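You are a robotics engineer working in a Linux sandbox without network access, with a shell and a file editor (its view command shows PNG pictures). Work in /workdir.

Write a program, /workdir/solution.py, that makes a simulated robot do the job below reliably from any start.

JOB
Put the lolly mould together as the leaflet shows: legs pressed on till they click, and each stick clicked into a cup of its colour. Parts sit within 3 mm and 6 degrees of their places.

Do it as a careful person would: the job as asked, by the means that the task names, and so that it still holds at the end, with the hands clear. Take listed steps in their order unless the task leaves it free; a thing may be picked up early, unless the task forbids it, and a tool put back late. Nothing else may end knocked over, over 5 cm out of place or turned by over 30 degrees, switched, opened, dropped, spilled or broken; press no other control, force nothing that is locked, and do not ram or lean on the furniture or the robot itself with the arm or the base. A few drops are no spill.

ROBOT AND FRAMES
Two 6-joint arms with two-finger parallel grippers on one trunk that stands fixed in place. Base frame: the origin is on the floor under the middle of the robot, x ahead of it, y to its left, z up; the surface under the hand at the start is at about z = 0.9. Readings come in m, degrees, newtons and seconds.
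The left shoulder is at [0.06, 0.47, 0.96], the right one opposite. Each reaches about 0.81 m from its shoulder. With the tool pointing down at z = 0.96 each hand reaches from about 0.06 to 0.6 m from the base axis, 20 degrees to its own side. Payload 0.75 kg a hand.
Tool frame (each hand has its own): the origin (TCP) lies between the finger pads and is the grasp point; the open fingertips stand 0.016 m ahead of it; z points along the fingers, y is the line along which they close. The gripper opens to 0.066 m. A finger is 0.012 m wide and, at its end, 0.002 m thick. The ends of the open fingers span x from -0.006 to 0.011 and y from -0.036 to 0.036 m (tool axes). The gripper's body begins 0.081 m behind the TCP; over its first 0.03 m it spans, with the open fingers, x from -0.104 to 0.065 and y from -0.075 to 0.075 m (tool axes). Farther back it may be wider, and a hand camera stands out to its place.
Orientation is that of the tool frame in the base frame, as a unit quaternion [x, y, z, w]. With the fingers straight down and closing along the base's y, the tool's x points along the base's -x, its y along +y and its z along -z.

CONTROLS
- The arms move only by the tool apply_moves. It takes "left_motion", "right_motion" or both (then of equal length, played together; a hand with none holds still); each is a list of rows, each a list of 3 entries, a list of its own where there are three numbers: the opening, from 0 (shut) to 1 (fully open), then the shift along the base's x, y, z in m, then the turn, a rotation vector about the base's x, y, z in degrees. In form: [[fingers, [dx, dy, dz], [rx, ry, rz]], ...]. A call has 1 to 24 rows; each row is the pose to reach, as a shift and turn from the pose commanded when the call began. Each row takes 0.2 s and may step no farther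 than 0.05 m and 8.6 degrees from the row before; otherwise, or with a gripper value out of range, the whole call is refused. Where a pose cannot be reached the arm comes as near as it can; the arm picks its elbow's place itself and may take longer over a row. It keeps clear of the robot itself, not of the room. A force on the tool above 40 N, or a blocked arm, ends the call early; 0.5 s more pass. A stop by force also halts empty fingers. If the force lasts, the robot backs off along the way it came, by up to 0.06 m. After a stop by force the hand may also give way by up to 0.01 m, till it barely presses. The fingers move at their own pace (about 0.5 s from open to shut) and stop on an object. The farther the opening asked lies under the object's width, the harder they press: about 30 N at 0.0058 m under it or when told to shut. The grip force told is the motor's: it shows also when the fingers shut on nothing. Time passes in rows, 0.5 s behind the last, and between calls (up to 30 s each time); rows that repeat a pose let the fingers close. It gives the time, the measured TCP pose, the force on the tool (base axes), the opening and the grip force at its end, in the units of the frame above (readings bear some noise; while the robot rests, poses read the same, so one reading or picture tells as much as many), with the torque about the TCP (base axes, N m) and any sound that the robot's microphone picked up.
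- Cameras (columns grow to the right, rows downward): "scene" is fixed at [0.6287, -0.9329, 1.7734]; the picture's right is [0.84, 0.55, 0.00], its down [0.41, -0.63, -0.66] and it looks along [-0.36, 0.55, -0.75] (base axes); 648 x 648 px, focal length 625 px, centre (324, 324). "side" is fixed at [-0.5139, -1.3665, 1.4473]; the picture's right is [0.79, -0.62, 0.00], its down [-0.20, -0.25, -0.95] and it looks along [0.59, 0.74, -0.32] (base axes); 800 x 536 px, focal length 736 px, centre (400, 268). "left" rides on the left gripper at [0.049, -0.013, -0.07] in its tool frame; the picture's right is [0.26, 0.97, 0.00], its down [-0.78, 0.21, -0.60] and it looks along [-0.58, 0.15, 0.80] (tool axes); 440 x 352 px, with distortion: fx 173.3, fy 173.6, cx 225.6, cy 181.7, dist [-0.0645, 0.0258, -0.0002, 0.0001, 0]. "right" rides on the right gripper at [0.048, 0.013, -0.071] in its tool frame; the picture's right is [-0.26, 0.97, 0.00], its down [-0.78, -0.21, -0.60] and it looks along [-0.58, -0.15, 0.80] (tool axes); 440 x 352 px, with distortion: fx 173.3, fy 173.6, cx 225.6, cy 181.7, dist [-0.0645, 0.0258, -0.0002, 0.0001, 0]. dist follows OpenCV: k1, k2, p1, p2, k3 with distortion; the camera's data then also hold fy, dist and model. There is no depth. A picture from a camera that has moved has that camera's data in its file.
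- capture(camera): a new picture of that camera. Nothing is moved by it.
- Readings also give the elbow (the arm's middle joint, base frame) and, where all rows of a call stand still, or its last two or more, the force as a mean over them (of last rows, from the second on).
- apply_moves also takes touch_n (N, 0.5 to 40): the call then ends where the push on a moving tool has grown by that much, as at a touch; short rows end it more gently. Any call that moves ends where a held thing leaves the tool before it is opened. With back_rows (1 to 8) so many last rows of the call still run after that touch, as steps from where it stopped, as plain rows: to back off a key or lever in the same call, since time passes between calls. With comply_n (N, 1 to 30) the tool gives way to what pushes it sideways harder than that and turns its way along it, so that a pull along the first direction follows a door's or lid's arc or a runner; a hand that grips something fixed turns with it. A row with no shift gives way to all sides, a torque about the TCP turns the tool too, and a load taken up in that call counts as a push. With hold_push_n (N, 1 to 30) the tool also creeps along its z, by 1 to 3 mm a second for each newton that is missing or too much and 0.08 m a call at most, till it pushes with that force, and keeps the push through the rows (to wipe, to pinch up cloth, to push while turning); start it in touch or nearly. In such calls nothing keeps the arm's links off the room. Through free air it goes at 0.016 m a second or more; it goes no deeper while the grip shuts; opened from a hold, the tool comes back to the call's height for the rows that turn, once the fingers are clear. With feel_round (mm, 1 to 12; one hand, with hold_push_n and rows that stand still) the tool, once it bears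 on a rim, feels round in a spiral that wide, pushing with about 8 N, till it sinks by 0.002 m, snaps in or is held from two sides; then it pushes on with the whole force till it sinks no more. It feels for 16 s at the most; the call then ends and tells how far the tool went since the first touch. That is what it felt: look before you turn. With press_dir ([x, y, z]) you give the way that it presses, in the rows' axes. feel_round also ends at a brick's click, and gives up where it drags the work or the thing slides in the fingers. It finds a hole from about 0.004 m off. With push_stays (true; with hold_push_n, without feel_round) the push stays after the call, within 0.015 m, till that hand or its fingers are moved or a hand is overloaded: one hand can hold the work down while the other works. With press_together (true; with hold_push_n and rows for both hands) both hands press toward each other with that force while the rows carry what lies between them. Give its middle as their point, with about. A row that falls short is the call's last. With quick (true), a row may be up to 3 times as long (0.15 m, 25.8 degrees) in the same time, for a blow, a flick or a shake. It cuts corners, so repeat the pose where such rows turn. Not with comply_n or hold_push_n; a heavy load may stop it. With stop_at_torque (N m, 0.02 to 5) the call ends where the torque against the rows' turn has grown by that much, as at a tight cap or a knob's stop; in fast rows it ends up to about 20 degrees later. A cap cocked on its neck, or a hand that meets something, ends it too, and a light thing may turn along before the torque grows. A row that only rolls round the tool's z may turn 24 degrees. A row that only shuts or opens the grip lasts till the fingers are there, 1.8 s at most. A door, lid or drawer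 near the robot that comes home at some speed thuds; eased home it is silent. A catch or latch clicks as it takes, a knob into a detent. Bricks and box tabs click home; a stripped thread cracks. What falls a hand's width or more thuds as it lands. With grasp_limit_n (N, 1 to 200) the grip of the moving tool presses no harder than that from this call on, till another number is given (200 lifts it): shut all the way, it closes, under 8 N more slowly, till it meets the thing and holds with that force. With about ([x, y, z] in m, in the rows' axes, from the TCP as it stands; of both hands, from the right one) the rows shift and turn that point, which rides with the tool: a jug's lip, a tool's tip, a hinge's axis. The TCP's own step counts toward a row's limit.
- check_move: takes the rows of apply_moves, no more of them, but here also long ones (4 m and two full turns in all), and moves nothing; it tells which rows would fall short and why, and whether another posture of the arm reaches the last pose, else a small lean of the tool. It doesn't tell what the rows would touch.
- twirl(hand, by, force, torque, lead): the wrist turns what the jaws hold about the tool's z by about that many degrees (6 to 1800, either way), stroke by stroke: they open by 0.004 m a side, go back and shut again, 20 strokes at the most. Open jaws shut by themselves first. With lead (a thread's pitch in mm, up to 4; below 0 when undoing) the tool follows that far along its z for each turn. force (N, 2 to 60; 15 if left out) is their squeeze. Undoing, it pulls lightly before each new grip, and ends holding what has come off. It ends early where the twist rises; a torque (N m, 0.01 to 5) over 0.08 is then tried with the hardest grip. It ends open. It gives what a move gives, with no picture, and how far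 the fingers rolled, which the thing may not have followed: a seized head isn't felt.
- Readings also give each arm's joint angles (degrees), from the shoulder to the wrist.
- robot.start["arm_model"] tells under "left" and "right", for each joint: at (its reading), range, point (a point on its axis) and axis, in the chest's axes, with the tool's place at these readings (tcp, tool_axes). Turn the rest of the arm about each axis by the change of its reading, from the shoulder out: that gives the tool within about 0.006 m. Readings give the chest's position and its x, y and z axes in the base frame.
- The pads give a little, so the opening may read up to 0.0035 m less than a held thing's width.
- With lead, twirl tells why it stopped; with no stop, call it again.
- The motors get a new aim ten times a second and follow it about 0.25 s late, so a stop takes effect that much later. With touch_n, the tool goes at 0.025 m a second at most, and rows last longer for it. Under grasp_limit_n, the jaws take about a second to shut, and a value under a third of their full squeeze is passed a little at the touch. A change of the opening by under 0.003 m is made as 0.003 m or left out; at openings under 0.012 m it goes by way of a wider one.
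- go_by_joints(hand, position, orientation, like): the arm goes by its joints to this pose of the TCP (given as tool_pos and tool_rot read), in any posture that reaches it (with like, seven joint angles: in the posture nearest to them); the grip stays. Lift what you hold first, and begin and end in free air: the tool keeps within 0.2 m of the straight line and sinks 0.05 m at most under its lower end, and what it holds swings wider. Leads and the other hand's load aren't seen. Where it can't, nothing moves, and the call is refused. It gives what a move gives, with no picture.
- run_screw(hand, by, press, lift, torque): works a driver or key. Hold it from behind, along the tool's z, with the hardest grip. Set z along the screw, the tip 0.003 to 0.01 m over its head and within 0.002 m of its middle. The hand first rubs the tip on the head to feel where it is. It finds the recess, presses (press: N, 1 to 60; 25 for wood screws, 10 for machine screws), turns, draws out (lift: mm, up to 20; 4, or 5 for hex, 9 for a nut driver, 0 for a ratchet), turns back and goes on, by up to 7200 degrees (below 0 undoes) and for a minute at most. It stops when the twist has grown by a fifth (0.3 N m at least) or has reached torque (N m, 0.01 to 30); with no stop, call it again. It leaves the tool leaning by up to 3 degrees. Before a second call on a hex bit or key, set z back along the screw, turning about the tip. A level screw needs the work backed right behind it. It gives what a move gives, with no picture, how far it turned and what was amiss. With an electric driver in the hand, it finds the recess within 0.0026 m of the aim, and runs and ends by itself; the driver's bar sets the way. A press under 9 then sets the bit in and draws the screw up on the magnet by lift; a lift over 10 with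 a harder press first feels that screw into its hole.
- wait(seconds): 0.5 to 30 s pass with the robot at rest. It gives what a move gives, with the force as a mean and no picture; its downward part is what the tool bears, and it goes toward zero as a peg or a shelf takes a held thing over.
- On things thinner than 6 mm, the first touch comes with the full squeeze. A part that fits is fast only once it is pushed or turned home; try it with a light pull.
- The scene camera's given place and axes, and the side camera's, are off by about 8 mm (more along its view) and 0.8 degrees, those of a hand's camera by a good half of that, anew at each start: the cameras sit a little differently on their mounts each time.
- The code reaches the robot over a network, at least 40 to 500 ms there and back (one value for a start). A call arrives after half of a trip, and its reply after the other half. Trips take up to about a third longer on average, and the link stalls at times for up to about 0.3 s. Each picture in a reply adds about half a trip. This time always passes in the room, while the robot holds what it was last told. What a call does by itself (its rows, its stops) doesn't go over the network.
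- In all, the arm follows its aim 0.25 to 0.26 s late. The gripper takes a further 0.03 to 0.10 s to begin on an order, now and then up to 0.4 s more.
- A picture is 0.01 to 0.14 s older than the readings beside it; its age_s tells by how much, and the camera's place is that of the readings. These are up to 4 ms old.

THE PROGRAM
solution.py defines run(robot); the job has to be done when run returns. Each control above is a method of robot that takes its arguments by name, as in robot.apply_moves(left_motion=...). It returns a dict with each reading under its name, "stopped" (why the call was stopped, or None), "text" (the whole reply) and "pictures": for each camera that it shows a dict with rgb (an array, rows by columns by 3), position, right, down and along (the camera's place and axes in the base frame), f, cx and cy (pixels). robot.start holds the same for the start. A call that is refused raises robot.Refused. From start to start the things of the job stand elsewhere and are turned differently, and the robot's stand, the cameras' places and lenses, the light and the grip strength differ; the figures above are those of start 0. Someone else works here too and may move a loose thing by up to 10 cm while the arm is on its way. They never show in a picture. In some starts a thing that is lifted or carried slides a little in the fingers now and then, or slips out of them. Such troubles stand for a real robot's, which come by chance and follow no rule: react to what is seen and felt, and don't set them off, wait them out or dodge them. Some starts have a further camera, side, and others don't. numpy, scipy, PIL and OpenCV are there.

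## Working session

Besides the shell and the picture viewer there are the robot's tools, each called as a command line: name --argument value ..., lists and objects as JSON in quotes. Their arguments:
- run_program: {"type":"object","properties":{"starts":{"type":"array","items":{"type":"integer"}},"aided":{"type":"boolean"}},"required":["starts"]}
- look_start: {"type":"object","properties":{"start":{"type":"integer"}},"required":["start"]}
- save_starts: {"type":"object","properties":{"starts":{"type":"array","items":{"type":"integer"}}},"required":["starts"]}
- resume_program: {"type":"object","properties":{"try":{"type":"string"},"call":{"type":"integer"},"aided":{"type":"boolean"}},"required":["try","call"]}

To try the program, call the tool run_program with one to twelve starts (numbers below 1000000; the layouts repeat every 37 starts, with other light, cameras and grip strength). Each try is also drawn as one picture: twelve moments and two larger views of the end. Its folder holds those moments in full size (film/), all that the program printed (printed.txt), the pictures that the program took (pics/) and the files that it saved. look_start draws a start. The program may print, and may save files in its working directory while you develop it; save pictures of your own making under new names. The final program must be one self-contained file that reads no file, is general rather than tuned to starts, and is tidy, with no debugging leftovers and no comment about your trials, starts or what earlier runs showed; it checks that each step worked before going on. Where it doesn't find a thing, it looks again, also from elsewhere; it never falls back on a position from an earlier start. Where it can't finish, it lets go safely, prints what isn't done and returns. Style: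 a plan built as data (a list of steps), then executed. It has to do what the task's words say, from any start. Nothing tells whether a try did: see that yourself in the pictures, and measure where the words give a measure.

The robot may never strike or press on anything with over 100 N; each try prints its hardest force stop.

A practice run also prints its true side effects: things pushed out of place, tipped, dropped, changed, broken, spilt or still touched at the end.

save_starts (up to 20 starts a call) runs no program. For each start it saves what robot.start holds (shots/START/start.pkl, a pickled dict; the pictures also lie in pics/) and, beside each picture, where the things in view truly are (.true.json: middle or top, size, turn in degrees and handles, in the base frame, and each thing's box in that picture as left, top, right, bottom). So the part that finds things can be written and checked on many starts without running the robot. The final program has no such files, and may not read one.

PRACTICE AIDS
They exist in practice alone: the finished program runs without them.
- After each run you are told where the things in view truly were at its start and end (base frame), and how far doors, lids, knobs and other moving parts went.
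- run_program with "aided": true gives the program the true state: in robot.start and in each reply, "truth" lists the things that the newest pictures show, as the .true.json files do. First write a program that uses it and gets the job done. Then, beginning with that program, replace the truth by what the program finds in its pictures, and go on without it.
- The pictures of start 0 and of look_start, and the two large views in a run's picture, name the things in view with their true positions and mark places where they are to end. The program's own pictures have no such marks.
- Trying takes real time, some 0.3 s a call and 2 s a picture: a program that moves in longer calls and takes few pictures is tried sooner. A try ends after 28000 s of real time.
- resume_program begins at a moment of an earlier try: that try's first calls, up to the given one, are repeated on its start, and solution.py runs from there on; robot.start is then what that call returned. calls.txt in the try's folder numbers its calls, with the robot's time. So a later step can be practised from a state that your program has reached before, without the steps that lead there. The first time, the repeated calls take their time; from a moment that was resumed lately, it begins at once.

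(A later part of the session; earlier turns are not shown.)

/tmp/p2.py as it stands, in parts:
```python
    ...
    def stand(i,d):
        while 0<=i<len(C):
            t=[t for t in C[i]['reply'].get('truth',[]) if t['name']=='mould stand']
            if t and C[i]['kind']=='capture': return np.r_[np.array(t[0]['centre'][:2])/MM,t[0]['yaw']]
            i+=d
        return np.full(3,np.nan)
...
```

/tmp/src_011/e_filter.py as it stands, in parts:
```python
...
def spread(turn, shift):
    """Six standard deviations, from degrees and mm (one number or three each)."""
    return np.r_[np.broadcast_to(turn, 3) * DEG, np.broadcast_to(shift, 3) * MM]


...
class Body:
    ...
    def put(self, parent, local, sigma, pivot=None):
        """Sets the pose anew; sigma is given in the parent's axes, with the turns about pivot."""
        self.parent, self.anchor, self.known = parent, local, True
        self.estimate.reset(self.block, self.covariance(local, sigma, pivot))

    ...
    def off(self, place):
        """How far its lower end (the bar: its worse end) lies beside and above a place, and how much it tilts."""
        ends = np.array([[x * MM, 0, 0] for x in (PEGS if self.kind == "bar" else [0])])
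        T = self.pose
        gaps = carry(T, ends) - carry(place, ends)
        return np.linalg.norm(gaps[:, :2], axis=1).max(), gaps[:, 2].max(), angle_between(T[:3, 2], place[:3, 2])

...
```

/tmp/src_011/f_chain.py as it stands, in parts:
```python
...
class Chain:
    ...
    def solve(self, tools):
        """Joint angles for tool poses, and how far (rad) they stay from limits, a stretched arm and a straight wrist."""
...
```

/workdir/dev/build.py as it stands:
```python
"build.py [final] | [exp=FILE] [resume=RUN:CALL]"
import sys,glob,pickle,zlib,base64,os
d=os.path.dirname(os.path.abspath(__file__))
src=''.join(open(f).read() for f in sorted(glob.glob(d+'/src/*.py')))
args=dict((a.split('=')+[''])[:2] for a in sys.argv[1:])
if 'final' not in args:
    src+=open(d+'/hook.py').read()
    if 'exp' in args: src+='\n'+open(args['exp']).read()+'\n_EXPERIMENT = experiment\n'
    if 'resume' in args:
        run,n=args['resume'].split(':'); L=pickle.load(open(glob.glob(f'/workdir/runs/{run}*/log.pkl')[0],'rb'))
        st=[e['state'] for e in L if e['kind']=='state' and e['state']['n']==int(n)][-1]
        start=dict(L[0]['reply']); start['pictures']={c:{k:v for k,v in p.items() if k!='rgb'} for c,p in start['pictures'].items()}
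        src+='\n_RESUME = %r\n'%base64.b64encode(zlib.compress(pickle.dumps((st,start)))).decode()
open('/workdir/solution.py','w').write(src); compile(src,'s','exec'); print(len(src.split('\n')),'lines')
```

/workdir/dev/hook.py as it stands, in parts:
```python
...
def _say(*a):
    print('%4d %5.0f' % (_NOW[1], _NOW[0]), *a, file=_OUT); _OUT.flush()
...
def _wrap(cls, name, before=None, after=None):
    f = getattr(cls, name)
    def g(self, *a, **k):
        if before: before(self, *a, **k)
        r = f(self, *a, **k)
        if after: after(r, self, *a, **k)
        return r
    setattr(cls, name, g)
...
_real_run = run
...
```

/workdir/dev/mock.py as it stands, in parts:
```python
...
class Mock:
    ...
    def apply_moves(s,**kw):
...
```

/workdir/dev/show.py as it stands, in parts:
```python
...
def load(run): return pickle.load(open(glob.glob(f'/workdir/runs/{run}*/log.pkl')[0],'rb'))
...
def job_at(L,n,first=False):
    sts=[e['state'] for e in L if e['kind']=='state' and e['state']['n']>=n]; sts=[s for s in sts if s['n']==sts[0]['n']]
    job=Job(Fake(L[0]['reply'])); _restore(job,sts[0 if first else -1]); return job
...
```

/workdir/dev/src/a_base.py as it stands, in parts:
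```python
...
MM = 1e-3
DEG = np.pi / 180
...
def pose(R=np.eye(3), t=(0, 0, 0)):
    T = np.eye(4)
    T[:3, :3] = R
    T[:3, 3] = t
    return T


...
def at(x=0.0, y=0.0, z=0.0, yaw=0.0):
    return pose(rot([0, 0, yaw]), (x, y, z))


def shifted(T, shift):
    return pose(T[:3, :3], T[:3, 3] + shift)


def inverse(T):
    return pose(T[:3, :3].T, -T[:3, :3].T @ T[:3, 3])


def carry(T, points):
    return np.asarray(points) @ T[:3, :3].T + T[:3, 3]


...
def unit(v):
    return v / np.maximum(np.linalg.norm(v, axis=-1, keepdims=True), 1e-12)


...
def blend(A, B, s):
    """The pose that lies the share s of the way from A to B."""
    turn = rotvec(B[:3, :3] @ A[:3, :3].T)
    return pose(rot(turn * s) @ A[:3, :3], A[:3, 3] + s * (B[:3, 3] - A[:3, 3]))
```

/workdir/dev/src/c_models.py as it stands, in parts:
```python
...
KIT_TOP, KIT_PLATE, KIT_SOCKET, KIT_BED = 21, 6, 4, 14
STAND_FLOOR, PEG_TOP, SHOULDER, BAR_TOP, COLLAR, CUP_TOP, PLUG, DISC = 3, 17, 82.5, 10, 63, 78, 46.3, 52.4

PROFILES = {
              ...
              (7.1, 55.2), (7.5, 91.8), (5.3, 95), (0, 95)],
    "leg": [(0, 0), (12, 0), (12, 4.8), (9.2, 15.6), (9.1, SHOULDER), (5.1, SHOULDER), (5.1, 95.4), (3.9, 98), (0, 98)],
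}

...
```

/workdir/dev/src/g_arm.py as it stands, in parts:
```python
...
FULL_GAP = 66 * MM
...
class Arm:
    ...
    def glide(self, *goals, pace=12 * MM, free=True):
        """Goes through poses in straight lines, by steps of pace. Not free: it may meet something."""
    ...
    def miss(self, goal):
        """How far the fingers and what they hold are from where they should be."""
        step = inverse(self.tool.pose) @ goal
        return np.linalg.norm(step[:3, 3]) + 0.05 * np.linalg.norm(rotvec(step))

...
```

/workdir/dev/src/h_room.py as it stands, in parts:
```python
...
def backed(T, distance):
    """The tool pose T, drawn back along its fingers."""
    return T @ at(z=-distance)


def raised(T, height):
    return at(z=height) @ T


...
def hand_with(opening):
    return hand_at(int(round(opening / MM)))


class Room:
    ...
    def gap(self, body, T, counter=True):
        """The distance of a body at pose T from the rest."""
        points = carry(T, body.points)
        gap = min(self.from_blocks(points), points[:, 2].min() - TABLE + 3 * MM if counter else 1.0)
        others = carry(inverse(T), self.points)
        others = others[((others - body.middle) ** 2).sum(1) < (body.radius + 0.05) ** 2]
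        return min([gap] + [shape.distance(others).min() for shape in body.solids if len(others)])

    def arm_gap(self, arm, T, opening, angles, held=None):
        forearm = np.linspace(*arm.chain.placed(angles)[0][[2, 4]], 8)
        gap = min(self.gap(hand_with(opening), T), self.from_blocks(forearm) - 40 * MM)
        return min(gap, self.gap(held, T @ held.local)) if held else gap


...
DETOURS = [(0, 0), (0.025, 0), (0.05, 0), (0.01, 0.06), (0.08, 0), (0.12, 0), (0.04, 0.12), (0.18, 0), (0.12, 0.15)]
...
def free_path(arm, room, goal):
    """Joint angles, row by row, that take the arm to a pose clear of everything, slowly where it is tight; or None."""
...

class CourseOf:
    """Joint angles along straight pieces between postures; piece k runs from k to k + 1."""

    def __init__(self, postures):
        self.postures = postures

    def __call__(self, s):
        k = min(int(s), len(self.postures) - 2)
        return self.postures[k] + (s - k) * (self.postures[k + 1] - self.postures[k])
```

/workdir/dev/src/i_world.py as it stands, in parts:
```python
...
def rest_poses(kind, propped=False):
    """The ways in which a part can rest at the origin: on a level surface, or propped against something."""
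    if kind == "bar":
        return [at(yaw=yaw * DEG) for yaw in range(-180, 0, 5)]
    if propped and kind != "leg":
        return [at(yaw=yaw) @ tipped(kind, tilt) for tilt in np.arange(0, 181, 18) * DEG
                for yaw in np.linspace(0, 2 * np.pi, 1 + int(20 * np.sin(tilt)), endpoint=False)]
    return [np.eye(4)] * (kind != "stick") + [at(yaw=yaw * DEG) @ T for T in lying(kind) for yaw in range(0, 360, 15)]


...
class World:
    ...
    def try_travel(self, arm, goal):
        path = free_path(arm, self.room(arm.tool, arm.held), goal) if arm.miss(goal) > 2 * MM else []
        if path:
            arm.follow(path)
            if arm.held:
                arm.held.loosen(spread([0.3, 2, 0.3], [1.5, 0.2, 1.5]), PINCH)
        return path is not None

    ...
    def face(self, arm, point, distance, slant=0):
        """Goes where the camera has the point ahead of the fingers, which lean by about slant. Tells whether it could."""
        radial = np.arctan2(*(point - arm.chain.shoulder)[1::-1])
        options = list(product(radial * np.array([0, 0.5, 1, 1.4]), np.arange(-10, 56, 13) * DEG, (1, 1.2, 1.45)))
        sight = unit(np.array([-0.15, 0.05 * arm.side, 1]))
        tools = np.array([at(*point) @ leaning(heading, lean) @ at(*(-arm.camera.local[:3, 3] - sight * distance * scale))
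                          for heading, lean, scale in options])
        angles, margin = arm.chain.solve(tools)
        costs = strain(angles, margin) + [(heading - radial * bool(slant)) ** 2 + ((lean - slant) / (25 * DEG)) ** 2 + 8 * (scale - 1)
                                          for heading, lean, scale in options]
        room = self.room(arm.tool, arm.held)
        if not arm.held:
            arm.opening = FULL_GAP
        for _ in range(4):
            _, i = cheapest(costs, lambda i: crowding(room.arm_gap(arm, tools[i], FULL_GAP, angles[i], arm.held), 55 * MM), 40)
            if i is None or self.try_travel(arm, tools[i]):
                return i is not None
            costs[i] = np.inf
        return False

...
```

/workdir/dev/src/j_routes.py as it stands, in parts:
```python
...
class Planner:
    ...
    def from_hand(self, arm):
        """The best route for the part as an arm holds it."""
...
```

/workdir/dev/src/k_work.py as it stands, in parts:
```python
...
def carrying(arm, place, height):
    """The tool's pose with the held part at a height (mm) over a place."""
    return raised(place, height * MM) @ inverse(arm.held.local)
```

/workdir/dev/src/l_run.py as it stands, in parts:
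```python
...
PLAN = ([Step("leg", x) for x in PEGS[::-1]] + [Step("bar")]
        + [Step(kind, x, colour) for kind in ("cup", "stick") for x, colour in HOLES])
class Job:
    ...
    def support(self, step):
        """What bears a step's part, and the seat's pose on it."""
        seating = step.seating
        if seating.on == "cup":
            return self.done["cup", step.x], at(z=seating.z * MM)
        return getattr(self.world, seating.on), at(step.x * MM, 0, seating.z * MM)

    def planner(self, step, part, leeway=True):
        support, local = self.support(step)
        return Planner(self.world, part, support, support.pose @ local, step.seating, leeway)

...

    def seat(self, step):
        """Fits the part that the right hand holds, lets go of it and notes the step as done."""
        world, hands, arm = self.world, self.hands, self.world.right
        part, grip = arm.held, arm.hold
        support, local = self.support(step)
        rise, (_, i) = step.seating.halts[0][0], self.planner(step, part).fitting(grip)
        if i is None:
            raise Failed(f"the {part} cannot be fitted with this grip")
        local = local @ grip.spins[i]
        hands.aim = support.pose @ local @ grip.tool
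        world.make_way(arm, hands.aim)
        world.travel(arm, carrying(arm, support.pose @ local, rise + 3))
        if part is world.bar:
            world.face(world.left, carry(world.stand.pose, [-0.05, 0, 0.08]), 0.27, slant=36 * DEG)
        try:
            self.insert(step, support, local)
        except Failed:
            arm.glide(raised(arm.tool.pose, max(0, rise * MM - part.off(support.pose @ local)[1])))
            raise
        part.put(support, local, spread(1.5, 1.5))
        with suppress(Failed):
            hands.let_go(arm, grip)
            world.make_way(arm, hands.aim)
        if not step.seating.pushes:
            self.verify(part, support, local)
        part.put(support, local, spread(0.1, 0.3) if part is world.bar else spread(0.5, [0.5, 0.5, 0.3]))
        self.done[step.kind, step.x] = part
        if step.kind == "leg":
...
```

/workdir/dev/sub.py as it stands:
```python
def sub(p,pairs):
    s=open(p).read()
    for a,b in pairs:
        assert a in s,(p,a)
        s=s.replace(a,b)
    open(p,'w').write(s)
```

```bash
cd /workdir/dev; cat > t_d121.py <<'E'
from show import *
L=load('018_start121'); job=job_at(L,249); W=job.world; arm=W.right
print('held',arm.held, arm.held.pose[:3,3]/MM, arm.held.pose[:3,2], 'tool',arm.tool.pose[:3,3]/MM, arm.tool.pose[:3,2], np.round(arm.angles/DEG))
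print('left',W.left.tool.pose[:3,3]/MM)
print('in stand',carry(inverse(W.stand.pose),carry(arm.held.pose,[[0,0,0],[0,0,.095]]))/MM)
step=[s for s in PLAN if s.kind=='stick'][0]
pl=job.planner(step,arm.held); r=pl.from_hand(arm); print(r.cost,r.then,r.spot[:3,3]/MM,r.spot[:3,2])
goal=carrying(arm,r.spot,30); print('goal',goal[:3,3]/MM,goal[:3,2],np.round(arm.chain.solve(goal)[0]/DEG),arm.chain.solve(goal)[1]/DEG)
room=W.room(arm.tool,arm.held)
for T in (arm.tool.pose,goal):
    a,m=arm.chain.solve(T); print(m/DEG, room.arm_gap(arm,T,arm.gap,a,arm.held)/MM, room.gap(hand_with(arm.gap),T)/MM, room.gap(arm.held,T@arm.held.local)/MM)
for rise,back in DETOURS:
    T=raised(backed(arm.tool.pose,back),rise); a,m=arm.chain.solve(T); print(rise,back,m/DEG, room.arm_gap(arm,T,arm.gap,a,arm.held)/MM)
E
python3 t_d121.py; python3 show.py 018_start121 240 243 s=1.6
```

```text
held pink stick [ 395.182 -109.071  981.383] [-0.774 -0.433 -0.463] tool [ 348.173 -135.385  959.763] [ 0.645  0.365 -0.671] [  60.   -0.  124.  -64.   25. -102.]
left [ 270.123  330.144 1139.624]
in stand [[-132.499    7.287   81.054]
 [ -89.89   -65.415   37.193]]
10.98532678029155 set down [337.578  47.225 940.818] [-0.95  -0.041 -0.308]
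goal [280.903  44.783 958.5  ] [ 0.618  0.028 -0.785] [ 79.  36.  65. -39.  74. -94.] 33.37367410166597
14.326355444428716 0.03515192924551774 1.5333771615637057 0.03515192924551774
33.37367410166597 28.21497610366702 31.53207523377386 28.21497610366702
0 0 14.326355444428716 0.03515192924551774
0.025 0 17.098171119953644 -4.137193971622488
0.05 0 20.389063455786992 -1.6290503227874287
0.01 0.06 23.31608545078077 21.21688017936606
0.08 0 24.772141052986562 11.11858086238755
0.12 0 31.041528273570655 49.00085912054183
0.04 0.12 38.46822337047677 73.40777450882545
0.18 0 34.098663417234825 116.57090663263159
0.12 0.15 42.76387242572519 157.42895350861986
```

```bash
cd /workdir/runs; grep -l "left the tool\|slipped out" 0*/trace.txt | grep -v ^018 | while read f; do echo == $f; grep -B7 -A3 -m1 "left the tool\|slipped out" $f | cut -c1-200; done; echo; grep -c "slid in" 0*/trace.txt | grep -v ":0"; ls | cut -c1-3 | uniq -c
```

```text
== 007_start5/trace.txt
  51   128 FETCH bar at 0 mm real 290
  51   128  take left bar lean -0 w 14 [355.  269.6 914.4]
  53   132    watch l bar 0.94/286/0.6 kit 0.83/102/1.4 err [-1.1 -0.9  1.7] [-0.3  0.   0.1] 
  54   134    glide l miss [-0.2  0.3 -1.8] [0.2 0.3 0.4] F [-0.1  0.1  2.5]
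  55   136    grip l gap 10.8 F [ 2.4 -0.3  5.7]
  56   138    glide l miss [-0.6  0.  -1.2] [ 0.   0.3 -0. ] F [ 1.5 -0.2 -4.5]
  56   138  hand over
  58   144    REPLY stopped in row 4 (left hand): the held thing left the tool; the commanded pose is now the measured one ['stopped in row 4 (left hand): the held thing left the tool; the commanded p
  58   144 !! FAILED the left arm stopped: stopped in row 4 (left hand): the held thing left the tool; the commanded pose is now the measured one
  59   146    grip l gap 0.0 F [-0.2  0.6 -0.2]
  60   147    grip l gap 27.9 F [ 1.6 -1.   1.4]
== 010_start50/trace.txt
 341   780    glide r miss [0.1 0.9 1.4] [ 0.1 -0.3  0.1] F [-5.8 -8.2 -2.9]
 342   782    grip r gap 13.5 F [-5.9 -8.6  0.1]
 343   784    grip l gap 52.4 F [-0.2  0.6 -0.3]
 344   786    glide l miss [2.  0.2 2.7] [ 0.  -0.5  0.2] F [ 4.  -7.2  1. ]
 345   789 SEAT pink stick at 22 mm
 346   792 !! CHAOS    drop pink stick [ 397.5  -37.8 1021.4]
 347   794    REPLY None ['heard: thud']
 348   798 !! FAILED a part has slipped out of the fingers
 349   799    grip r gap 0.0 F [6.8 5.2 4. ]
 350   801    grip r gap 29.1 F [5.6 6.9 4. ]
 351   803    glide r miss [-0.9 -1.1  0.1] [-0.1 -0.1  0.3] F [ 0.9 -0.7 -3.8]
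== 010_start58/trace.txt
  30    66    watch l bar 1.00/176/2.3 kit 1.00/118/2.1 leg 0.90/78/2.2 err [ 1.9 -3.9  0.2] [-8.9 -4.3 -2.3] 
  31    69    glide l miss [-0.5  0.4 -1.2] [-0.   0.1 -0.3] F [1.  0.3 3.2]
  32    70    grip l gap 16.4 F [-1.  -1.1  5.3]
  33    72    glide l miss [ 0.6 -1.6 -1.1] [-0.2  0.1  0.1] F [-0.4  0.8 -3.9]
  33    72  set down [425.4   1.2 920.7]
  35    80 !! CHAOS    drop leg [ 366.8  316.2 1034.9]
  36    82    REPLY None ['heard: thud']
  37    86 !! FAILED a part has slipped out of the fingers
  38    88    grip l gap 0.0 F [ 6.4 -8.5  2.8]
  39    90    grip l gap 32.0 F [-2.1  2.9 -1.4]
  40    92    glide l miss [-1.1 -0.8  0.4] [ 0.1 -0.2 -0.3] F [  6.5 -10.1   2.5]
== 010_start59/trace.txt
 268   571    watch r kit 1.00/231/0.7 bar 0.92/26/1.0 stand 0.83/12/2.3! stick 0.93/68/1.5 err [ 2.9 -0.3 -3.2] [-1.6 -1.8  2.5] 
 269   573    glide r miss [ 2.2  0.1 -0.9] [0.  0.1 0.1] F [-5.5 -7.3 -1.9]
 270   575    grip r gap 13.7 F [-3.5 -4.  -0.3]
 271   577    glide r miss [ 1.4 -0.6  0.7] [-0.  -0.4 -0.3] F [ 0.9 -0.7 -4.6]
 271   577 SEAT yellow stick at -66 mm
 272   580 !! CHAOS    drop yellow stick [ 433.4  -62.2 1019.4]
 273   582    REPLY None ['heard: thud, thud']
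 274   586 !! FAILED a part has slipped out of the fingers
 275   587    grip r gap 0.0 F [4.3 2.6 2.5]
 276   589    grip r gap 28.9 F [5.  2.6 3.6]
 277   591    glide r miss [-1.5 -1.  -0.3] [-0.1  0.3 -0.2] F [ 0.4 -0.6 -4.6]
== 010_start70/trace.txt
  56   130  take left bar lean -0 w 14 [292.5 127.9 914.2]
  58   135    watch l bar 1.00/307/1.0 kit 0.93/110/2.3 err [ 0.   1.4 -5.7] [-0.2  2.7  1.2] 
  59   138    glide l miss [ 0.1  0.7 -0.9] [-0.1  0.3 -0.1] F [0.2 0.6 3.3]
  60   140    grip l gap 9.9 F [-0.5  1.7  5.5]
  61   142    glide l miss [-0.5  0.7 -0.1] [0.1 0.2 0. ] F [-0.4  0.1 -4.2]
  61   142  hand over
  62   144 !! CHAOS    drop bar [293.3 128.1 987.5]
  64   149 !! FAILED a part has slipped out of the fingers
  65   150    grip l gap 0.0 F [-5.8  7.1 -3.9]
  66   152    grip l gap 28.1 F [-4.4  7.3 -2.3]
  67   154    glide l miss [ 0.7 -0.1 -0.3] [ 0.  -0.  -0.1] F [-6.3  7.7 -6.6]
== 011_start75/trace.txt
  66   144 FETCH bar at 0 mm real 325
  66   144  take left bar lean 12 w 14 [396.4 177.8 913.9]
  68   148    watch l bar 1.00/293/0.8 kit 0.93/108/2.9 err [ 2.2  0.4 -2.8] [-2.1 -1.6  0.8] 
  69   151    glide l miss [-0.6  1.3 -2. ] [-0.   0.1  0.1] F [ 0.5 -1.5  2.8]
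  70   153    grip l gap 10.2 F [-0.6 -2.2  5. ]
  71   154    glide l miss [ 0.4  0.  -1.9] [ 0.2 -0.1  0.1] F [ 1.1 -0.9 -4.9]
  71   154  hand over
  73   161    REPLY stopped in row 6 (left hand): the held thing left the tool; the commanded pose is now the measured one ['stopped in row 6 (left hand): the held thing left the tool; the commanded p
  73   161 !! FAILED the left arm stopped: stopped in row 6 (left hand): the held thing left the tool; the commanded pose is now the measured one
  74   163    grip l gap 0.0 F [ 0.7 -0.8  0.6]
  75   164    grip l gap 27.9 F [0.6 0.5 0.7]

007_start32/trace.txt:1
008_start5/trace.txt:1
008_start62/trace.txt:2
010_start58/trace.txt:1
011_start80/trace.txt:1
011_start81/trace.txt:1
012_start64/trace.txt:1
016_start47/trace.txt:1
016_start64/trace.txt:1
017_start101/trace.txt:1
018_start119/trace.txt:3
      1 003
      2 004
      2 005
      1 006
      2 007
      2 008
      4 009
      4 010
      6 011
     12 012
      1 013
      1 014
      1 015
     12 016
     12 017
      8 018
```

```bash
cd /workdir/dev; cat hook.py; cat mock.py | head -120
```

```text
# ================================================================ development hook
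import pickle as _pk, time as _tm, traceback as _tb, base64 as _b64, zlib as _zl
np.set_printoptions(precision=1, suppress=True, linewidth=200)
_LOG = []; _NOW = [0.0, 0]; _JOB = []; _T0 = _tm.time()
def _say(*a):
    print('%4d %5.0f' % (_NOW[1], _NOW[0]), *a, file=_OUT); _OUT.flush()
class _Spy:
    def __init__(s, robot):
        s.r = robot; s.start = robot.start; s.Refused = robot.Refused
        _LOG.append(dict(kind='start', reply=dict(robot.start)))
    def __getattr__(s, name):
        def call(**kw):
            t = _tm.time(); rep = getattr(s.r, name)(**kw); _NOW[1] += 1; _NOW[0] = rep.get('time_s', _NOW[0])
            _LOG.append(dict(kind=name, kw=kw, reply=dict(rep), real=_tm.time() - t, n=_NOW[1]))
            extra = [l for l in rep['text'].split('\n') if l and not l.startswith(('time_s', 'left', 'right', 'chest', 'stops so far', 'head pan'))]
            if name != 'capture' and (rep['stopped'] or extra): _say('   REPLY', rep['stopped'], extra)
            return rep
        return call
def _bodies(w): return w.__dict__.setdefault("_B", [w.left.tool, w.right.tool, w.left.camera, w.right.camera, w.kit, w.surroundings, w.stand] + w.parts)
def _state(job):
    w = job.world; B = _bodies(w); ix = lambda b: None if b is None else B.index(b)
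    return dict(mean=w.estimate.mean.copy(), cov=w.estimate.cov.copy(), bodies=[(ix(b.parent), b.anchor.copy(), b.known) for b in B],
                arms=[(None, a.lead.copy(), a.opening, a.backdrop is None, ix(a.held), (a.held.kind, a.hold.tool, a.hold.width, a.hold.seats) if a.held else None, a.gap) for a in w.arms],
                seated=[ix(p) for p in w.seated], steps=[ix(job.done.get((s.kind, s.x))) for s in PLAN], lost={ix(b): p for b, p in w.lost.items()}, n=_NOW[1], t=_NOW[0])
def _restore(job, st):
    w = job.world; B = _bodies(w); g = lambda i: None if i is None else B[i]
    w.estimate.restore((st['mean'], st['cov']))
    for b, (p, a, k) in zip(B, st['bodies']): b.parent, b.anchor, b.known = g(p), a, k
    for a, (play, lead, opening, looks, held, hold, gap) in zip(w.arms, st['arms']):
        a.lead, a.opening, a.held = lead, opening, g(held); a.backdrop = None
        a.hold = None if not a.held else GRIPS[a.held.kind][hold] if isinstance(hold, int) else Grip(*hold[:3], seats=hold[3])
        a.gap = gap; a.tool.reshape(hand_shapes(gap)); a.tool.gains = a.tool.gains_at(a.tool.anchor); a.angles = a.chain.solve(a.tool.anchor)[0]
    w.seated = {B[i] for i in st['seated']}
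    job.done = {(s.kind, s.x): B[i] for s, i in zip(PLAN, st['steps']) if i is not None}; w.lost = {B[i]: p for i, p in st.get('lost', {}).items()}
    for (k, x), p in job.done.items():
        if k == 'leg' and p not in w.seated: w.join(p, x)
    _NOW[:] = st['t'], st['n']
def _wrap(cls, name, before=None, after=None):
    f = getattr(cls, name)
    def g(self, *a, **k):
        if before: before(self, *a, **k)
        r = f(self, *a, **k)
        if after: after(r, self, *a, **k)
        return r
    setattr(cls, name, g)
def _mark(tag):
    _LOG.append(dict(kind='state', tag=tag, state=_state(_JOB[0])))
def _watched(view, self, arm, *parts):
    _mark('watch ' + arm.hand); e = inverse(arm.tool.anchor) @ arm.tool.pose
    held = ''
    if arm.held:
        d = arm.held.local @ arm.hold.tool; held = ' held %s %s' % (rotvec(d) / DEG, (carry(d, PINCH) - PINCH) / MM)
    _say('   watch', arm.hand[0], ' '.join('%s %.2f/%d/%.1f%s' % (b.kind, f.score, f.count, f.surprise, '' if f else '!') for b, f in view.fits.items() if f.count > 5), 'err', rotvec(e) / DEG, e[:3, 3] / MM, held)
def _install():
    _wrap(Job, '__init__', after=lambda r, self, robot: (_JOB.append(self), _bodies(self.world)))
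    _wrap(Job, 'fetch', lambda self, step: (_mark('fetch'), _say('FETCH', step, 'real %.0f' % (_tm.time() - _T0))))
    _wrap(Job, 'seat', lambda self, step: (_mark('seat'), _say('SEAT', step)))
    _wrap(Hands, 'take', lambda self, arm, part, grip, spin: _say(' take', arm.hand, part, 'lean %.0f' % -np.degrees(np.arctan2(grip.tool[2, 0], -grip.tool[2, 2])), 'w %.0f' % (grip.width / MM), part.pose[:3, 3] / MM))
    _wrap(Hands, 'hand_over', lambda self, *a: (_mark('hand over'), _say(' hand over')))
    _wrap(Hands, 'set_down', lambda self, arm, spot: (_mark('set down'), _say(' set down', spot[:3, 3] / MM)))
    _wrap(World, 'look', after=_watched)
    _wrap(Failed, '__init__', lambda self, why: _say('!! FAILED', why))
    _wrap(Job, 'push_home', after=lambda r, self, step, *a: (_mark('pushed'), _say('  PUSHED', step.kind, r)))
    _wrap(Arm, 'grip', after=lambda r, self, o: _say('   grip', self.hand[0], 'gap %.1f' % (self.gap / MM), 'F', self.force))
    _wrap(Arm, 'press', after=lambda r, self, *a, **k: _say('   press', a, 'F', self.force, 'pos', self.tool.anchor[:3, 3] / MM))
    _wrap(Arm, 'glide', after=lambda r, self, *a, **k: _say('   glide', self.hand[0], 'miss', (self.tool.pose[:3, 3] - a[-1][:3, 3]) / MM, rotvec(self.tool.pose @ inverse(a[-1])) / DEG, 'F', self.force))
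    _wrap(Body, 'off', after=lambda r, self, place: _say('   off %.1f up %.1f tilt %.1f' % (r[0] / MM, r[1] / MM, r[2] / DEG), (self.pose[:3, 3] - place[:3, 3]) / MM))
    _wrap(World, 'inspect', lambda self, arm, point, *a: _say(' inspect', arm.hand, point / MM))
    _wrap(World, 'scan', after=lambda r, self, *a, **k: (_mark('scan ' + a[1].hand), _say('   missing', [str(p) for p in self.parts if not p.known], [(c[0], s.round()) for c, s in self.hints])))
    _wrap(World, 'search', after=lambda r, self, view, arm, seeds, *a: _say('   search', [str(b) for b in seeds], r, (self.in_kit(carry(r.pose, r.middle)), r.pose[:3, 2]) if r and self.kit.known else ''))
_real_run = run
def run(robot):
    global _OUT
    _OUT = open('trace.txt', 'w')
    _install()
    try:
        spy = _Spy(robot)
        if _RESUME:
            st, start = _pk.loads(_zl.decompress(_b64.b64decode(_RESUME)))
            for p in start['pictures'].values(): p['rgb'] = np.zeros((352, 440, 3), np.uint8)
            spy.start = start; _LOG[0] = dict(kind='start', reply=start, resume=st)
            _wrap(Job, '__init__', after=lambda r, self, robot: _restore(self, st))
            _perform = Job.perform; Job.perform = lambda self, step: (step.kind, step.x) in self.done or _perform(self, step)
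        (_EXPERIMENT or _real_run)(spy)
    except BaseException:
        _say(_tb.format_exc()); print(_tb.format_exc()[-600:])
    finally:
        _say('END real %.0f' % (_tm.time() - _T0)); print('calls', _NOW[1], 'robot s', _NOW[0], 'real s %.0f' % (_tm.time() - _T0))
        _pk.dump(_LOG, open('log.pkl', 'wb'))
_EXPERIMENT = None
_RESUME = None
"kinematic mock: true layouts, perfect perception; catches logic and planning errors"
from t_plan import *
import traceback
class Mock:
    class Refused(Exception): pass
    def __init__(s,d):
        s.start=d; s.T={h:toolpose(d,h) for h in HANDS}; s.gap={h:.066 for h in HANDS}; s.width={h:0 for h in HANDS}; s.calls=s.pics=s.rows=0; s.t=0
    def reply(s):
        r=dict(stopped=None,text='',time_s=s.t)
        for h in HANDS: r.update({h+'_tool_pos':s.T[h][:3,3],h+'_tool_rot':Rotation.from_matrix(s.T[h][:3,:3]).as_quat(),h+'_wrist_force':[0,0,0],h+'_finger_gap':s.gap[h],h+'_gripper_force':0})
        return r
    def apply_moves(s,**kw):
        s.calls+=1; n=0
        for h in HANDS:
            rows=kw.get(h+'_motion')
            if not rows: continue
            assert len(rows)<=24; last=(np.zeros(3),np.eye(3)); n=len(rows)
            for g,d,rv in rows:
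                R=rot(np.array(rv)*DEG)
                if np.linalg.norm(np.array(d)-last[0])>.05 or np.linalg.norm(rotvec(R@last[1].T))>8.6*DEG: raise s.Refused('row too long')
                last=(np.array(d),R)
            s.T[h]=pose(R@s.T[h][:3,:3],s.T[h][:3,3]+d); s.gap[h]=max(g*.066,s.width[h]) if g<.01 else g*.066
        s.t+=.5+.2*n; return s.reply()
    def capture(s,camera):
        s.pics+=1; s.t+=.5; return dict(pictures={camera:s.start['pictures'][camera]})
import lib
lib.fit=lambda view,camera,body,others,limit=30: Fit(body,100,100,0)
lib.PLAY=np.full(6,1e-5); lib.PLAY_PER_LOAD=np.zeros(6); Chain.load=lambda s,a: np.zeros(6); _p=Arm.press
def pr(s,n): s.clicked=True; s.robot.calls+=1; s.robot.t+=2
Arm.press=pr
_c=Hands.close_on
def c(self,arm,part,grip,spin): arm.robot.width[arm.hand]=grip.width; return _c(self,arm,part,grip,spin)
Hands.close_on=c
def play(s):
    import t_plan
    t_plan.Fake=Mock; W=true_world(s); job=Job.__new__(Job); job.world=W; job.hands=Hands(W); job.done={}; t0=time.time(); R=W.left.robot; out=[]
    for step in PLAN:
        try: job.fetch(step); job.seat(step)
        except Failed as e:
            out.append(f'{step}: {e} @'+'>'.join(f.name for f in traceback.extract_tb(e.__traceback__)[1:])); break
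    print(s,'cpu %.0f calls %d pics %d robot %.0f s'%(time.time()-t0,R.calls,R.pics,R.t),out,flush=True)
if __name__=='__main__':
    for s in map(int,sys.argv[1:]): play(s)
```

```bash
cd /workdir/dev; python3 show.py 018_start118 205 212 221 223 s=1.5
```

```text
(no output)
```

View /workdir/v/a.png

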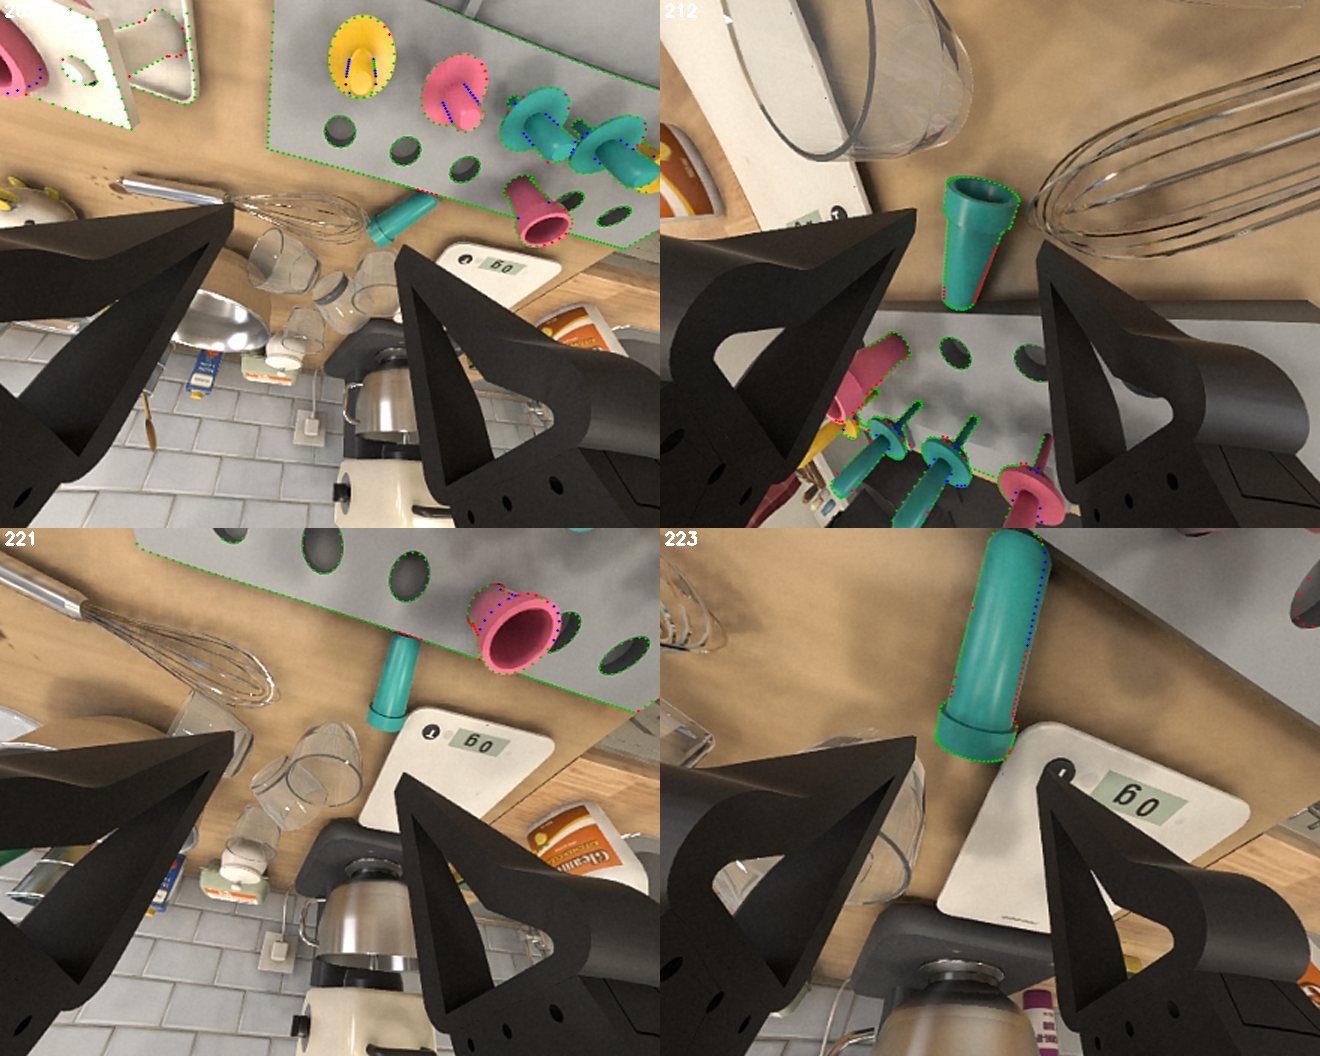

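```bash
cd /workdir/dev; cp -r src /workdir/dev/src_017; cat > e2.py <<'E'
from sub import sub
sub('src/h_room.py',[('''class CourseOf:''','''def ease_out(arm, room):
    """Draws a hand that is in a tight place a little way toward where there is most room. Tells whether it did."""
    start = arm.tool.pose

    def gap_at(T):
        return min(10 * MM, room.arm_gap(arm, T, arm.gap, arm.angles, arm.held))
    goals = [shifted(start, 0.06 * unit(np.array(way))) for way in product((0, -1, 1), (0, -1, 1), (1, 0.2))]
    goals = [T for T in goals if arm.chain.solve(T)[1] > 0]
    if not goals or gap_at(start) > 8 * MM:
        return False
    arm.glide(max(goals, key=lambda T: sum(gap_at(blend(start, T, s)) for s in np.linspace(0.1, 1, 10))), pace=7 * MM)
    return True


class CourseOf:''')])
sub('src/i_world.py',[('''        path = free_path(arm, self.room(arm.tool, arm.held), goal) if arm.miss(goal) > 2 * MM else []
''','''        room = self.room(arm.tool, arm.held)
        path = free_path(arm, room, goal) if arm.miss(goal) > 2 * MM else []
        if path is None and ease_out(arm, room):
            path = free_path(arm, room, goal)
'''),
('''        return [at(yaw=yaw * DEG) for yaw in range(-180, 0, 5)]
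''','''        return [at(z=z * MM, yaw=yaw * DEG) for yaw in range(-180, 0, 5) for z in ((0, SHOULDER, LEG_TOP) if propped else (0,))]
''')])
sub('src/c_models.py',[('''STAND_FLOOR, PEG_TOP, SHOULDER, BAR_TOP, COLLAR, CUP_TOP, PLUG, DISC = 3, 17, 82.5, 10, 63, 78, 46.3, 52.4
''','''STAND_FLOOR, PEG_TOP, SHOULDER, LEG_TOP, BAR_TOP = 3, 17, 82.5, 98, 10
COLLAR, CUP_TOP, PLUG, DISC = 63, 78, 46.3, 52.4
'''),('(5.1, 95.4), (3.9, 98), (0, 98)],','(5.1, 95.4),\n            (3.9, LEG_TOP), (0, LEG_TOP)],')])
sub('src/l_run.py',[('''            arm.glide(raised(arm.tool.pose, max(0, rise * MM - part.off(support.pose @ local)[1])))
            raise
''','''            self.withdraw(step, support, local)
            raise
'''),
('''    def seat(self, step):
''','''    def withdraw(self, step, support, local):
        """Lifts the hand after a trouble at the seat. A part that has slipped out right over it is expected there."""
        arm, seating = self.world.right, step.seating
        part = arm.held
        beside, above, _ = part.off(support.pose @ local)
        with suppress(Failed):
            arm.glide(raised(arm.tool.pose, max(0, seating.halts[0][0] * MM - above)))
        if arm.gap < 1.5 * MM and beside < 8 * MM:
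            arm.held = None
            part.put(support, raised(local, (seating.end + 3) * MM), spread(3, [3, 3, 6]))

    def seat(self, step):
''')])
E
python3 e2.py; git diff --no-index --stat src_017 src | cat; sed -n 1,242p src/e_filter.py
```

```text
# ---------------------------------------------------------------- the filter

def spread(turn, shift):
    """Six standard deviations, from degrees and mm (one number or three each)."""
    return np.r_[np.broadcast_to(turn, 3) * DEG, np.broadcast_to(shift, 3) * MM]


class Estimate:
    """All unknown errors as one Gaussian."""

    def __init__(self):
        self.mean = np.zeros(0)
        self.cov = np.zeros((0, 0))

    def add(self, count):
        self.mean = np.r_[self.mean, np.zeros(count)]
        self.cov = np.pad(self.cov, (0, count))
        return slice(len(self.mean) - count, len(self.mean))

    def reset(self, block, cov):
        self.mean[block] = 0
        self.cov[block, :] = self.cov[:, block] = 0
        self.cov[block, block] = cov

    def fade(self, block, kept, sigma):
        """Keeps a share of what is known about a block; the rest is drawn anew."""
        self.mean[block] *= kept
        self.cov[block, :] *= kept
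        self.cov[:, block] *= kept
        self.cov[block, block] += (1 - kept ** 2) * np.diag(sigma ** 2)

    def measure(self, gains, surprise, sigma):
        """Takes in one measured value, given by how much it exceeds what was expected."""
        reach = self.cov @ gains
        share = reach / (gains @ reach + sigma ** 2)
        self.mean, self.cov = self.mean + share * surprise, self.cov - np.outer(share, reach)

    def saved(self):
        return self.mean.copy(), self.cov.copy()

    def restore(self, saved):
        self.mean, self.cov = saved[0].copy(), saved[1].copy()


class Body:
    """A rigid thing whose pose is estimated relative to a parent (None: the base frame)."""

    def __init__(self, estimate, kind, shapes=(), colour=None):
        self.estimate, self.kind, self.colour = estimate, kind, colour
        self.block = estimate.add(6)
        self.parent, self.anchor, self.known = None, np.eye(4), False
        self.reshape(shapes)

    def reshape(self, shapes):
        self.shapes = list(shapes)
        self.drawn = [shape for shape in shapes if shape.look]
        self.solids = [shape for shape in shapes if len(shape.points)]
        self.points = np.vstack([shape.points for shape in self.solids] or [np.zeros((1, 3))])
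        self.middle = (self.points.min(0) + self.points.max(0)) / 2
        self.radius = np.linalg.norm(self.points - self.middle, axis=1).max()

    def __str__(self):
        return f"{self.colour} {self.kind}" if self.colour else self.kind

    def put(self, parent, local, sigma, pivot=None):
        """Sets the pose anew; sigma is given in the parent's axes, with the turns about pivot."""
        self.parent, self.anchor, self.known = parent, local, True
        self.estimate.reset(self.block, self.covariance(local, sigma, pivot))

    def loosen(self, sigma, pivot=None):
        """Allows for an unknown motion; sigma is given as for put."""
        self.estimate.cov[self.block, self.block] += self.covariance(self.local, sigma, pivot)

    @staticmethod
    def covariance(local, sigma, pivot):
        to_own = adjoint(inverse(local) @ pose(t=local[:3, 3] if pivot is None else pivot))
        return to_own @ np.diag(sigma ** 2) @ to_own.T

    @property
    def local(self):
        return nudge(self.anchor, self.estimate.mean[self.block])

    @property
    def pose(self):
        return self.local if self.parent is None else self.parent.pose @ self.local

    def off(self, place):
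        """How far its lower end (the bar: its worse end) lies beside and above a place, and how much it tilts."""
        ends = np.array([[x * MM, 0, 0] for x in (PEGS if self.kind == "bar" else [0])])
        T = self.pose
        gaps = carry(T, ends) - carry(place, ends)
        return np.linalg.norm(gaps[:, :2], axis=1).max(), gaps[:, 2].max(), angle_between(T[:3, 2], place[:3, 2])

    def jacobian(self):
        """How the body moves with the filter's unknowns."""
        J = np.zeros((6, len(self.estimate.mean))) if self.parent is None else self.parent.jacobian()
        J[:, self.block] += adjoint(self.pose)
        return J


# Edges are not looked for this close (mm) to something in front of them.
HALO = {"tool": 1.5, "kit": -0.3, "stand": -0.3, "bar": 0.0}


def in_sight(view, camera, body, points, screens):
    """The indices of those points of a body that lie in the picture and behind none of the screens."""
    body_pose = body.pose
    to_camera = inverse(camera.pose) @ body_pose
    eye, seen = inverse(to_camera)[:3, 3], carry(to_camera, points)
    index = np.flatnonzero((seen[:, 2] > 0.015) & view.contains(view.project(seen)))
    for other in screens:
        to_other = inverse(other.pose) @ body_pose
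        other_eye, behind = carry(to_other, eye), carry(to_other, points[index])
        passing = np.linalg.norm(np.cross(unit(behind - other_eye), other.middle - other_eye), axis=1) < other.radius + 2 * MM
        if passing.any():
            grow = -0.3 * MM if other is body else HALO.get(other.kind, 0.8) * MM
            index = index[~np.any([shape.hides(other_eye, behind, grow) for shape in other.solids], 0)]
    return index


class Outline:
    """The visible edge points of a body in a view, as predicted now."""

    def __init__(self, view, camera, body, others, spacing=3.0):
        camera_pose, body_pose = camera.pose, body.pose
        eye = carry(inverse(body_pose), camera_pose[:3, 3])
        step = max(np.linalg.norm(eye), 0.09) * spacing / view.focal[0]
        found = [(shape.outline(eye, step), shape.look) for shape in body.drawn]
        rows = np.vstack([rows for rows, _ in found])
        looks = np.concatenate([[look] * len(rows) for rows, look in found if len(rows)] or [[]])
        index = in_sight(view, camera, body, rows[:, :3], [body] * (body.kind != "tool") + [o for o in others if o is not body])
        rows, self.looks, self.count = rows[index], looks[index], len(index)
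        self.to_camera = inverse(camera_pose)
        self.points = carry(body_pose, rows[:, :3])
        seen = carry(self.to_camera, self.points)
        self.pixels = view.project(seen)
        # Pixels per metre that a point moves along the base frame's axes.
        self.rates = np.stack([view.project(seen + axis * 1e-5) - self.pixels for axis in camera_pose[:3, :3]], -1) / 1e-5
        along = np.einsum("nij,nj->ni", self.rates, rows[:, 3:6] @ body_pose[:3, :3].T)
        across = np.cross(rows[:, 3:6], rows[:, :3] - eye)
        across *= np.sign((across * rows[:, 6:]).sum(1))[:, None]
        normals = unit(along[:, ::-1] * [1, -1])
        outward = np.einsum("nij,nj->ni", self.rates, across @ body_pose[:3, :3].T)
        self.normals = normals * np.sign((normals * outward).sum(1))[:, None]

    def gains(self):
        """Pixels that each point moves along its normal, for a small motion of the body."""
        g = np.einsum("ni,nij->nj", self.normals, self.rates)
        return np.hstack([np.cross(self.points, g), g])


# The share of its outline that has to be found for a body to count as seen.
NEEDED = {"tool": 0.9, "bar": 0.72, "stand": 0.65, "kit": 0.65, "leg": 0.55, "cup": 0.65, "stick": 0.65}
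# The number of edge points that it takes to find it anew.
MIN_HITS = {"bar": 90, "stand": 55, "leg": 20, "cup": 22, "stick": 22}


class Fit:
    """What came of laying a body's outline on a picture."""

    def __init__(self, body, count, hits=0, misses=0, surprise=0.0):
        self.count, self.hits, self.surprise = count, hits, surprise
        self.score = hits / max(hits + misses, 1)
        self.merit = hits - 2 * misses - surprise ** 2 / 2
        self.good = hits >= 12 and self.score > NEEDED[body.kind] and surprise < 6

    def __bool__(self):
        return bool(self.good)


def coarse_motion(view, outline, cov, limit):
    """Searches an outline's likely motions, up to limit pixels, on a grid; gives the one that suits the picture best."""
    some = slice(None, None, max(1, outline.count // 90))
    points, rates = outline.points[some], outline.rates[some]
    moves = np.concatenate([np.cross(points[:, None], rates), rates], -1).reshape(-1, 6)
    values, vectors = np.linalg.eigh(cov)
    root = vectors * np.sqrt(values.clip(0))
    _, sizes, modes = np.linalg.svd(moves @ root / np.sqrt(len(points)), full_matrices=False)
    if sizes[0] < 1.0:
        return np.zeros(6)
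    spans = np.minimum(3 * sizes, limit)
    cell = 2.0
    while np.prod(2 * np.floor(spans / cell) + 1) > 60000:
        cell *= 1.15
    axes = [np.arange(-np.floor(span / cell), np.floor(span / cell) + 1) * cell for span in spans]
    grid = np.stack(np.meshgrid(*axes), -1).reshape(-1, 6)
    grid = grid[((grid / np.maximum(spans, 1e-9)) ** 2).sum(1) < 1.2] / np.maximum(sizes, 1e-9)
    motions = grid @ modes @ root.T
    pixels = np.float32(outline.pixels[some]) + (np.float32(motions) @ np.float32(moves.T)).reshape(len(grid), -1, 2)
    look = outline.normals[some], outline.looks[some], 1.2 if cell < 3 else 2.0
    unlikely = 0.006 * (grid ** 2).sum(1)
    best = np.argsort(unlikely - view.agreement(pixels, *look))[:1500]
    motions = motions[best]
    moved = points + np.cross(motions[:, None, :3], points) + motions[:, None, 3:]
    return motions[(view.agreement(view.project(carry(outline.to_camera, moved)), *look) - unlikely[best]).argmax()]


def fit(view, camera, body, others, limit=30):
    """Lays the body's outline on the picture; where it suits, the estimate takes it in."""
    estimate = body.estimate
    outline = Outline(view, camera, body, others)
    if outline.count < 12:
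        return Fit(body, outline.count)
    before = estimate.mean.copy()
    link = body.jacobian() - camera.jacobian()
    reach = estimate.cov @ link.T
    cov = link @ reach
    estimate.mean = before + reach @ np.linalg.pinv(cov, 1e-10) @ coarse_motion(view, outline, cov, limit)
    for search, tolerance in ((4, 2.5), (3, 1.5), (2.5, 1.0), (2, 0.7), (2, 0.7)):
        outline = Outline(view, camera, body, others)
        if outline.count < 10:
            estimate.mean = before
            return Fit(body, outline.count)
        offsets, clear, amid = view.find_edges(outline.pixels, outline.normals, outline.looks, search)
        # The last column lets all edges lie a little outward or inward, as blur and glare make them.
        gains = np.hstack([outline.gains(), np.ones((outline.count, 1))])
        link = body.jacobian() - camera.jacobian()
        reach = estimate.cov @ link.T
        cov = link @ reach
        moved = link @ (estimate.mean - before)
        left = offsets
        for _ in range(4):
            weights = clear / (1 + (left / tolerance) ** 2) ** 2
            weights = weights / 0.4 ** 2 / np.sqrt(max(1, weights.sum() / 12))
            info = gains.T @ (gains * weights[:, None]) + np.diag([0] * 6 + [1 / 0.3 ** 2])
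            pull = gains.T @ (weights * offsets)
            info6 = info[:6, :6] - np.outer(info[:6, 6], info[:6, 6]) / info[6, 6]
            force = np.linalg.solve(np.eye(6) + info6 @ cov, pull[:6] - info[:6, 6] * pull[6] / info[6, 6] + info6 @ moved)
            step = cov @ force - moved
            left = offsets - gains @ np.r_[step, (pull[6] - info[6, :6] @ step) / info[6, 6]]
        estimate.mean = before + reach @ force
    hits = (clear > 0.25) & (np.abs(left) < 1.0)
    hits &= not body.colour or view.shows(body.colour, outline.pixels - 1.5 * outline.normals) > 0.3
    result = Fit(body, outline.count, int(hits.sum()), int((~hits & ~amid).sum()), float(np.sqrt(max(force @ cov @ force, 0))))
    if result:
        estimate.cov = estimate.cov - reach @ np.linalg.solve(np.eye(6) + info6 @ cov, info6) @ reach.T
        estimate.cov = (estimate.cov + estimate.cov.T) / 2
    else:
        estimate.mean = before
    return result
bash: git: command not found
```

```bash
cd /workdir/dev; sed -n 88,104p ../runs/018_start122/trace.txt | cut -c1-200; cat > chaos2.py <<'E'
# development only: lets parts fall while they are lined up over their seats
def experiment(robot):
    import random
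    rng = random.Random(int(np.asarray(robot.start['pictures']['left']['rgb']).sum()))
    steps = [(s.kind, s.x) for s in PLAN]
    plan = {rng.choice(steps[:2]): rng.randrange(2), steps[2]: rng.randrange(2), rng.choice(steps[3:9]): rng.randrange(2), rng.choice(steps[9:]): rng.randrange(2)}
    _say('PLAN', plan); now = [None, None]
    _wrap(Job, 'perform', lambda self, step: now.__setitem__(slice(None), [(step.kind, step.x), step]))
    def lined(r, self, arm, target, height, *a):
        if now[0] in plan and arm.hand == 'right' and height == now[1].seating.halts[plan[now[0]]][0]:
            del plan[now[0]]; _say('!! CHAOS    drop', arm.held, height)
            row = lambda g: [g, [0, 0, 0], [0, 0, 0]]
            arm.robot.apply_moves(right_motion=[row(min(1, arm.gap / FULL_GAP + .45))] * 4)
            arm.robot.apply_moves(right_motion=[[min(1, arm.gap / FULL_GAP + .45), [0, 0, .012], [0, 0, 0]]] * 2)
            arm.robot.apply_moves(right_motion=[row(0)] * 4)
    _wrap(Hands, 'line_up', after=lined)
    _real_run(robot)
E
python3 build.py resume=018_start121:247
```

```text
  70   161    grip l gap 49.9 F [ 0.5 -1.4  0.6]
  71   163    glide l miss [0.9 0.  1.7] [-0.2 -0.1  0.2] F [-8.1  8.7 -6.9]
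  72   166 SEAT bar at 0 mm
  73   167 !! CHAOS    drop bar [ 473.9  -91.7 1046.4]
  75   173 !! FAILED a part has slipped out of the fingers
  76   174    grip r gap 0.0 F [7.3 1.7 1. ]
  77   176    grip r gap 61.9 F [8.5 2.2 2.3]
  78   178    glide r miss [0.1 0.2 1.7] [-0.1 -0.3  0.2] F [ 0.6  0.8 -3.5]
  78   178  inspect right [ 477.7 -283.3  929.3]
  80   182    watch r stand 0.73/277/0.4 kit 0.71/14/0.8! err [ 0.2 -0.5  1.8] [-2.4  3.6  0.5] 
  80   182    missing ['bar'] []
  80   182    search ['bar'] None 
  80   182    search ['bar'] None 
  80   182  inspect right [ 477.4 -203.3  929.4]
  82   198    watch r stand 0.71/244/0.7 kit 0.63/68/1.5! err [ 0.3 -0.5  1.7] [-3.4  3.9  0.5] 
  82   198    missing ['bar'] []
  82   198    search ['bar'] None 
2206 lines
```

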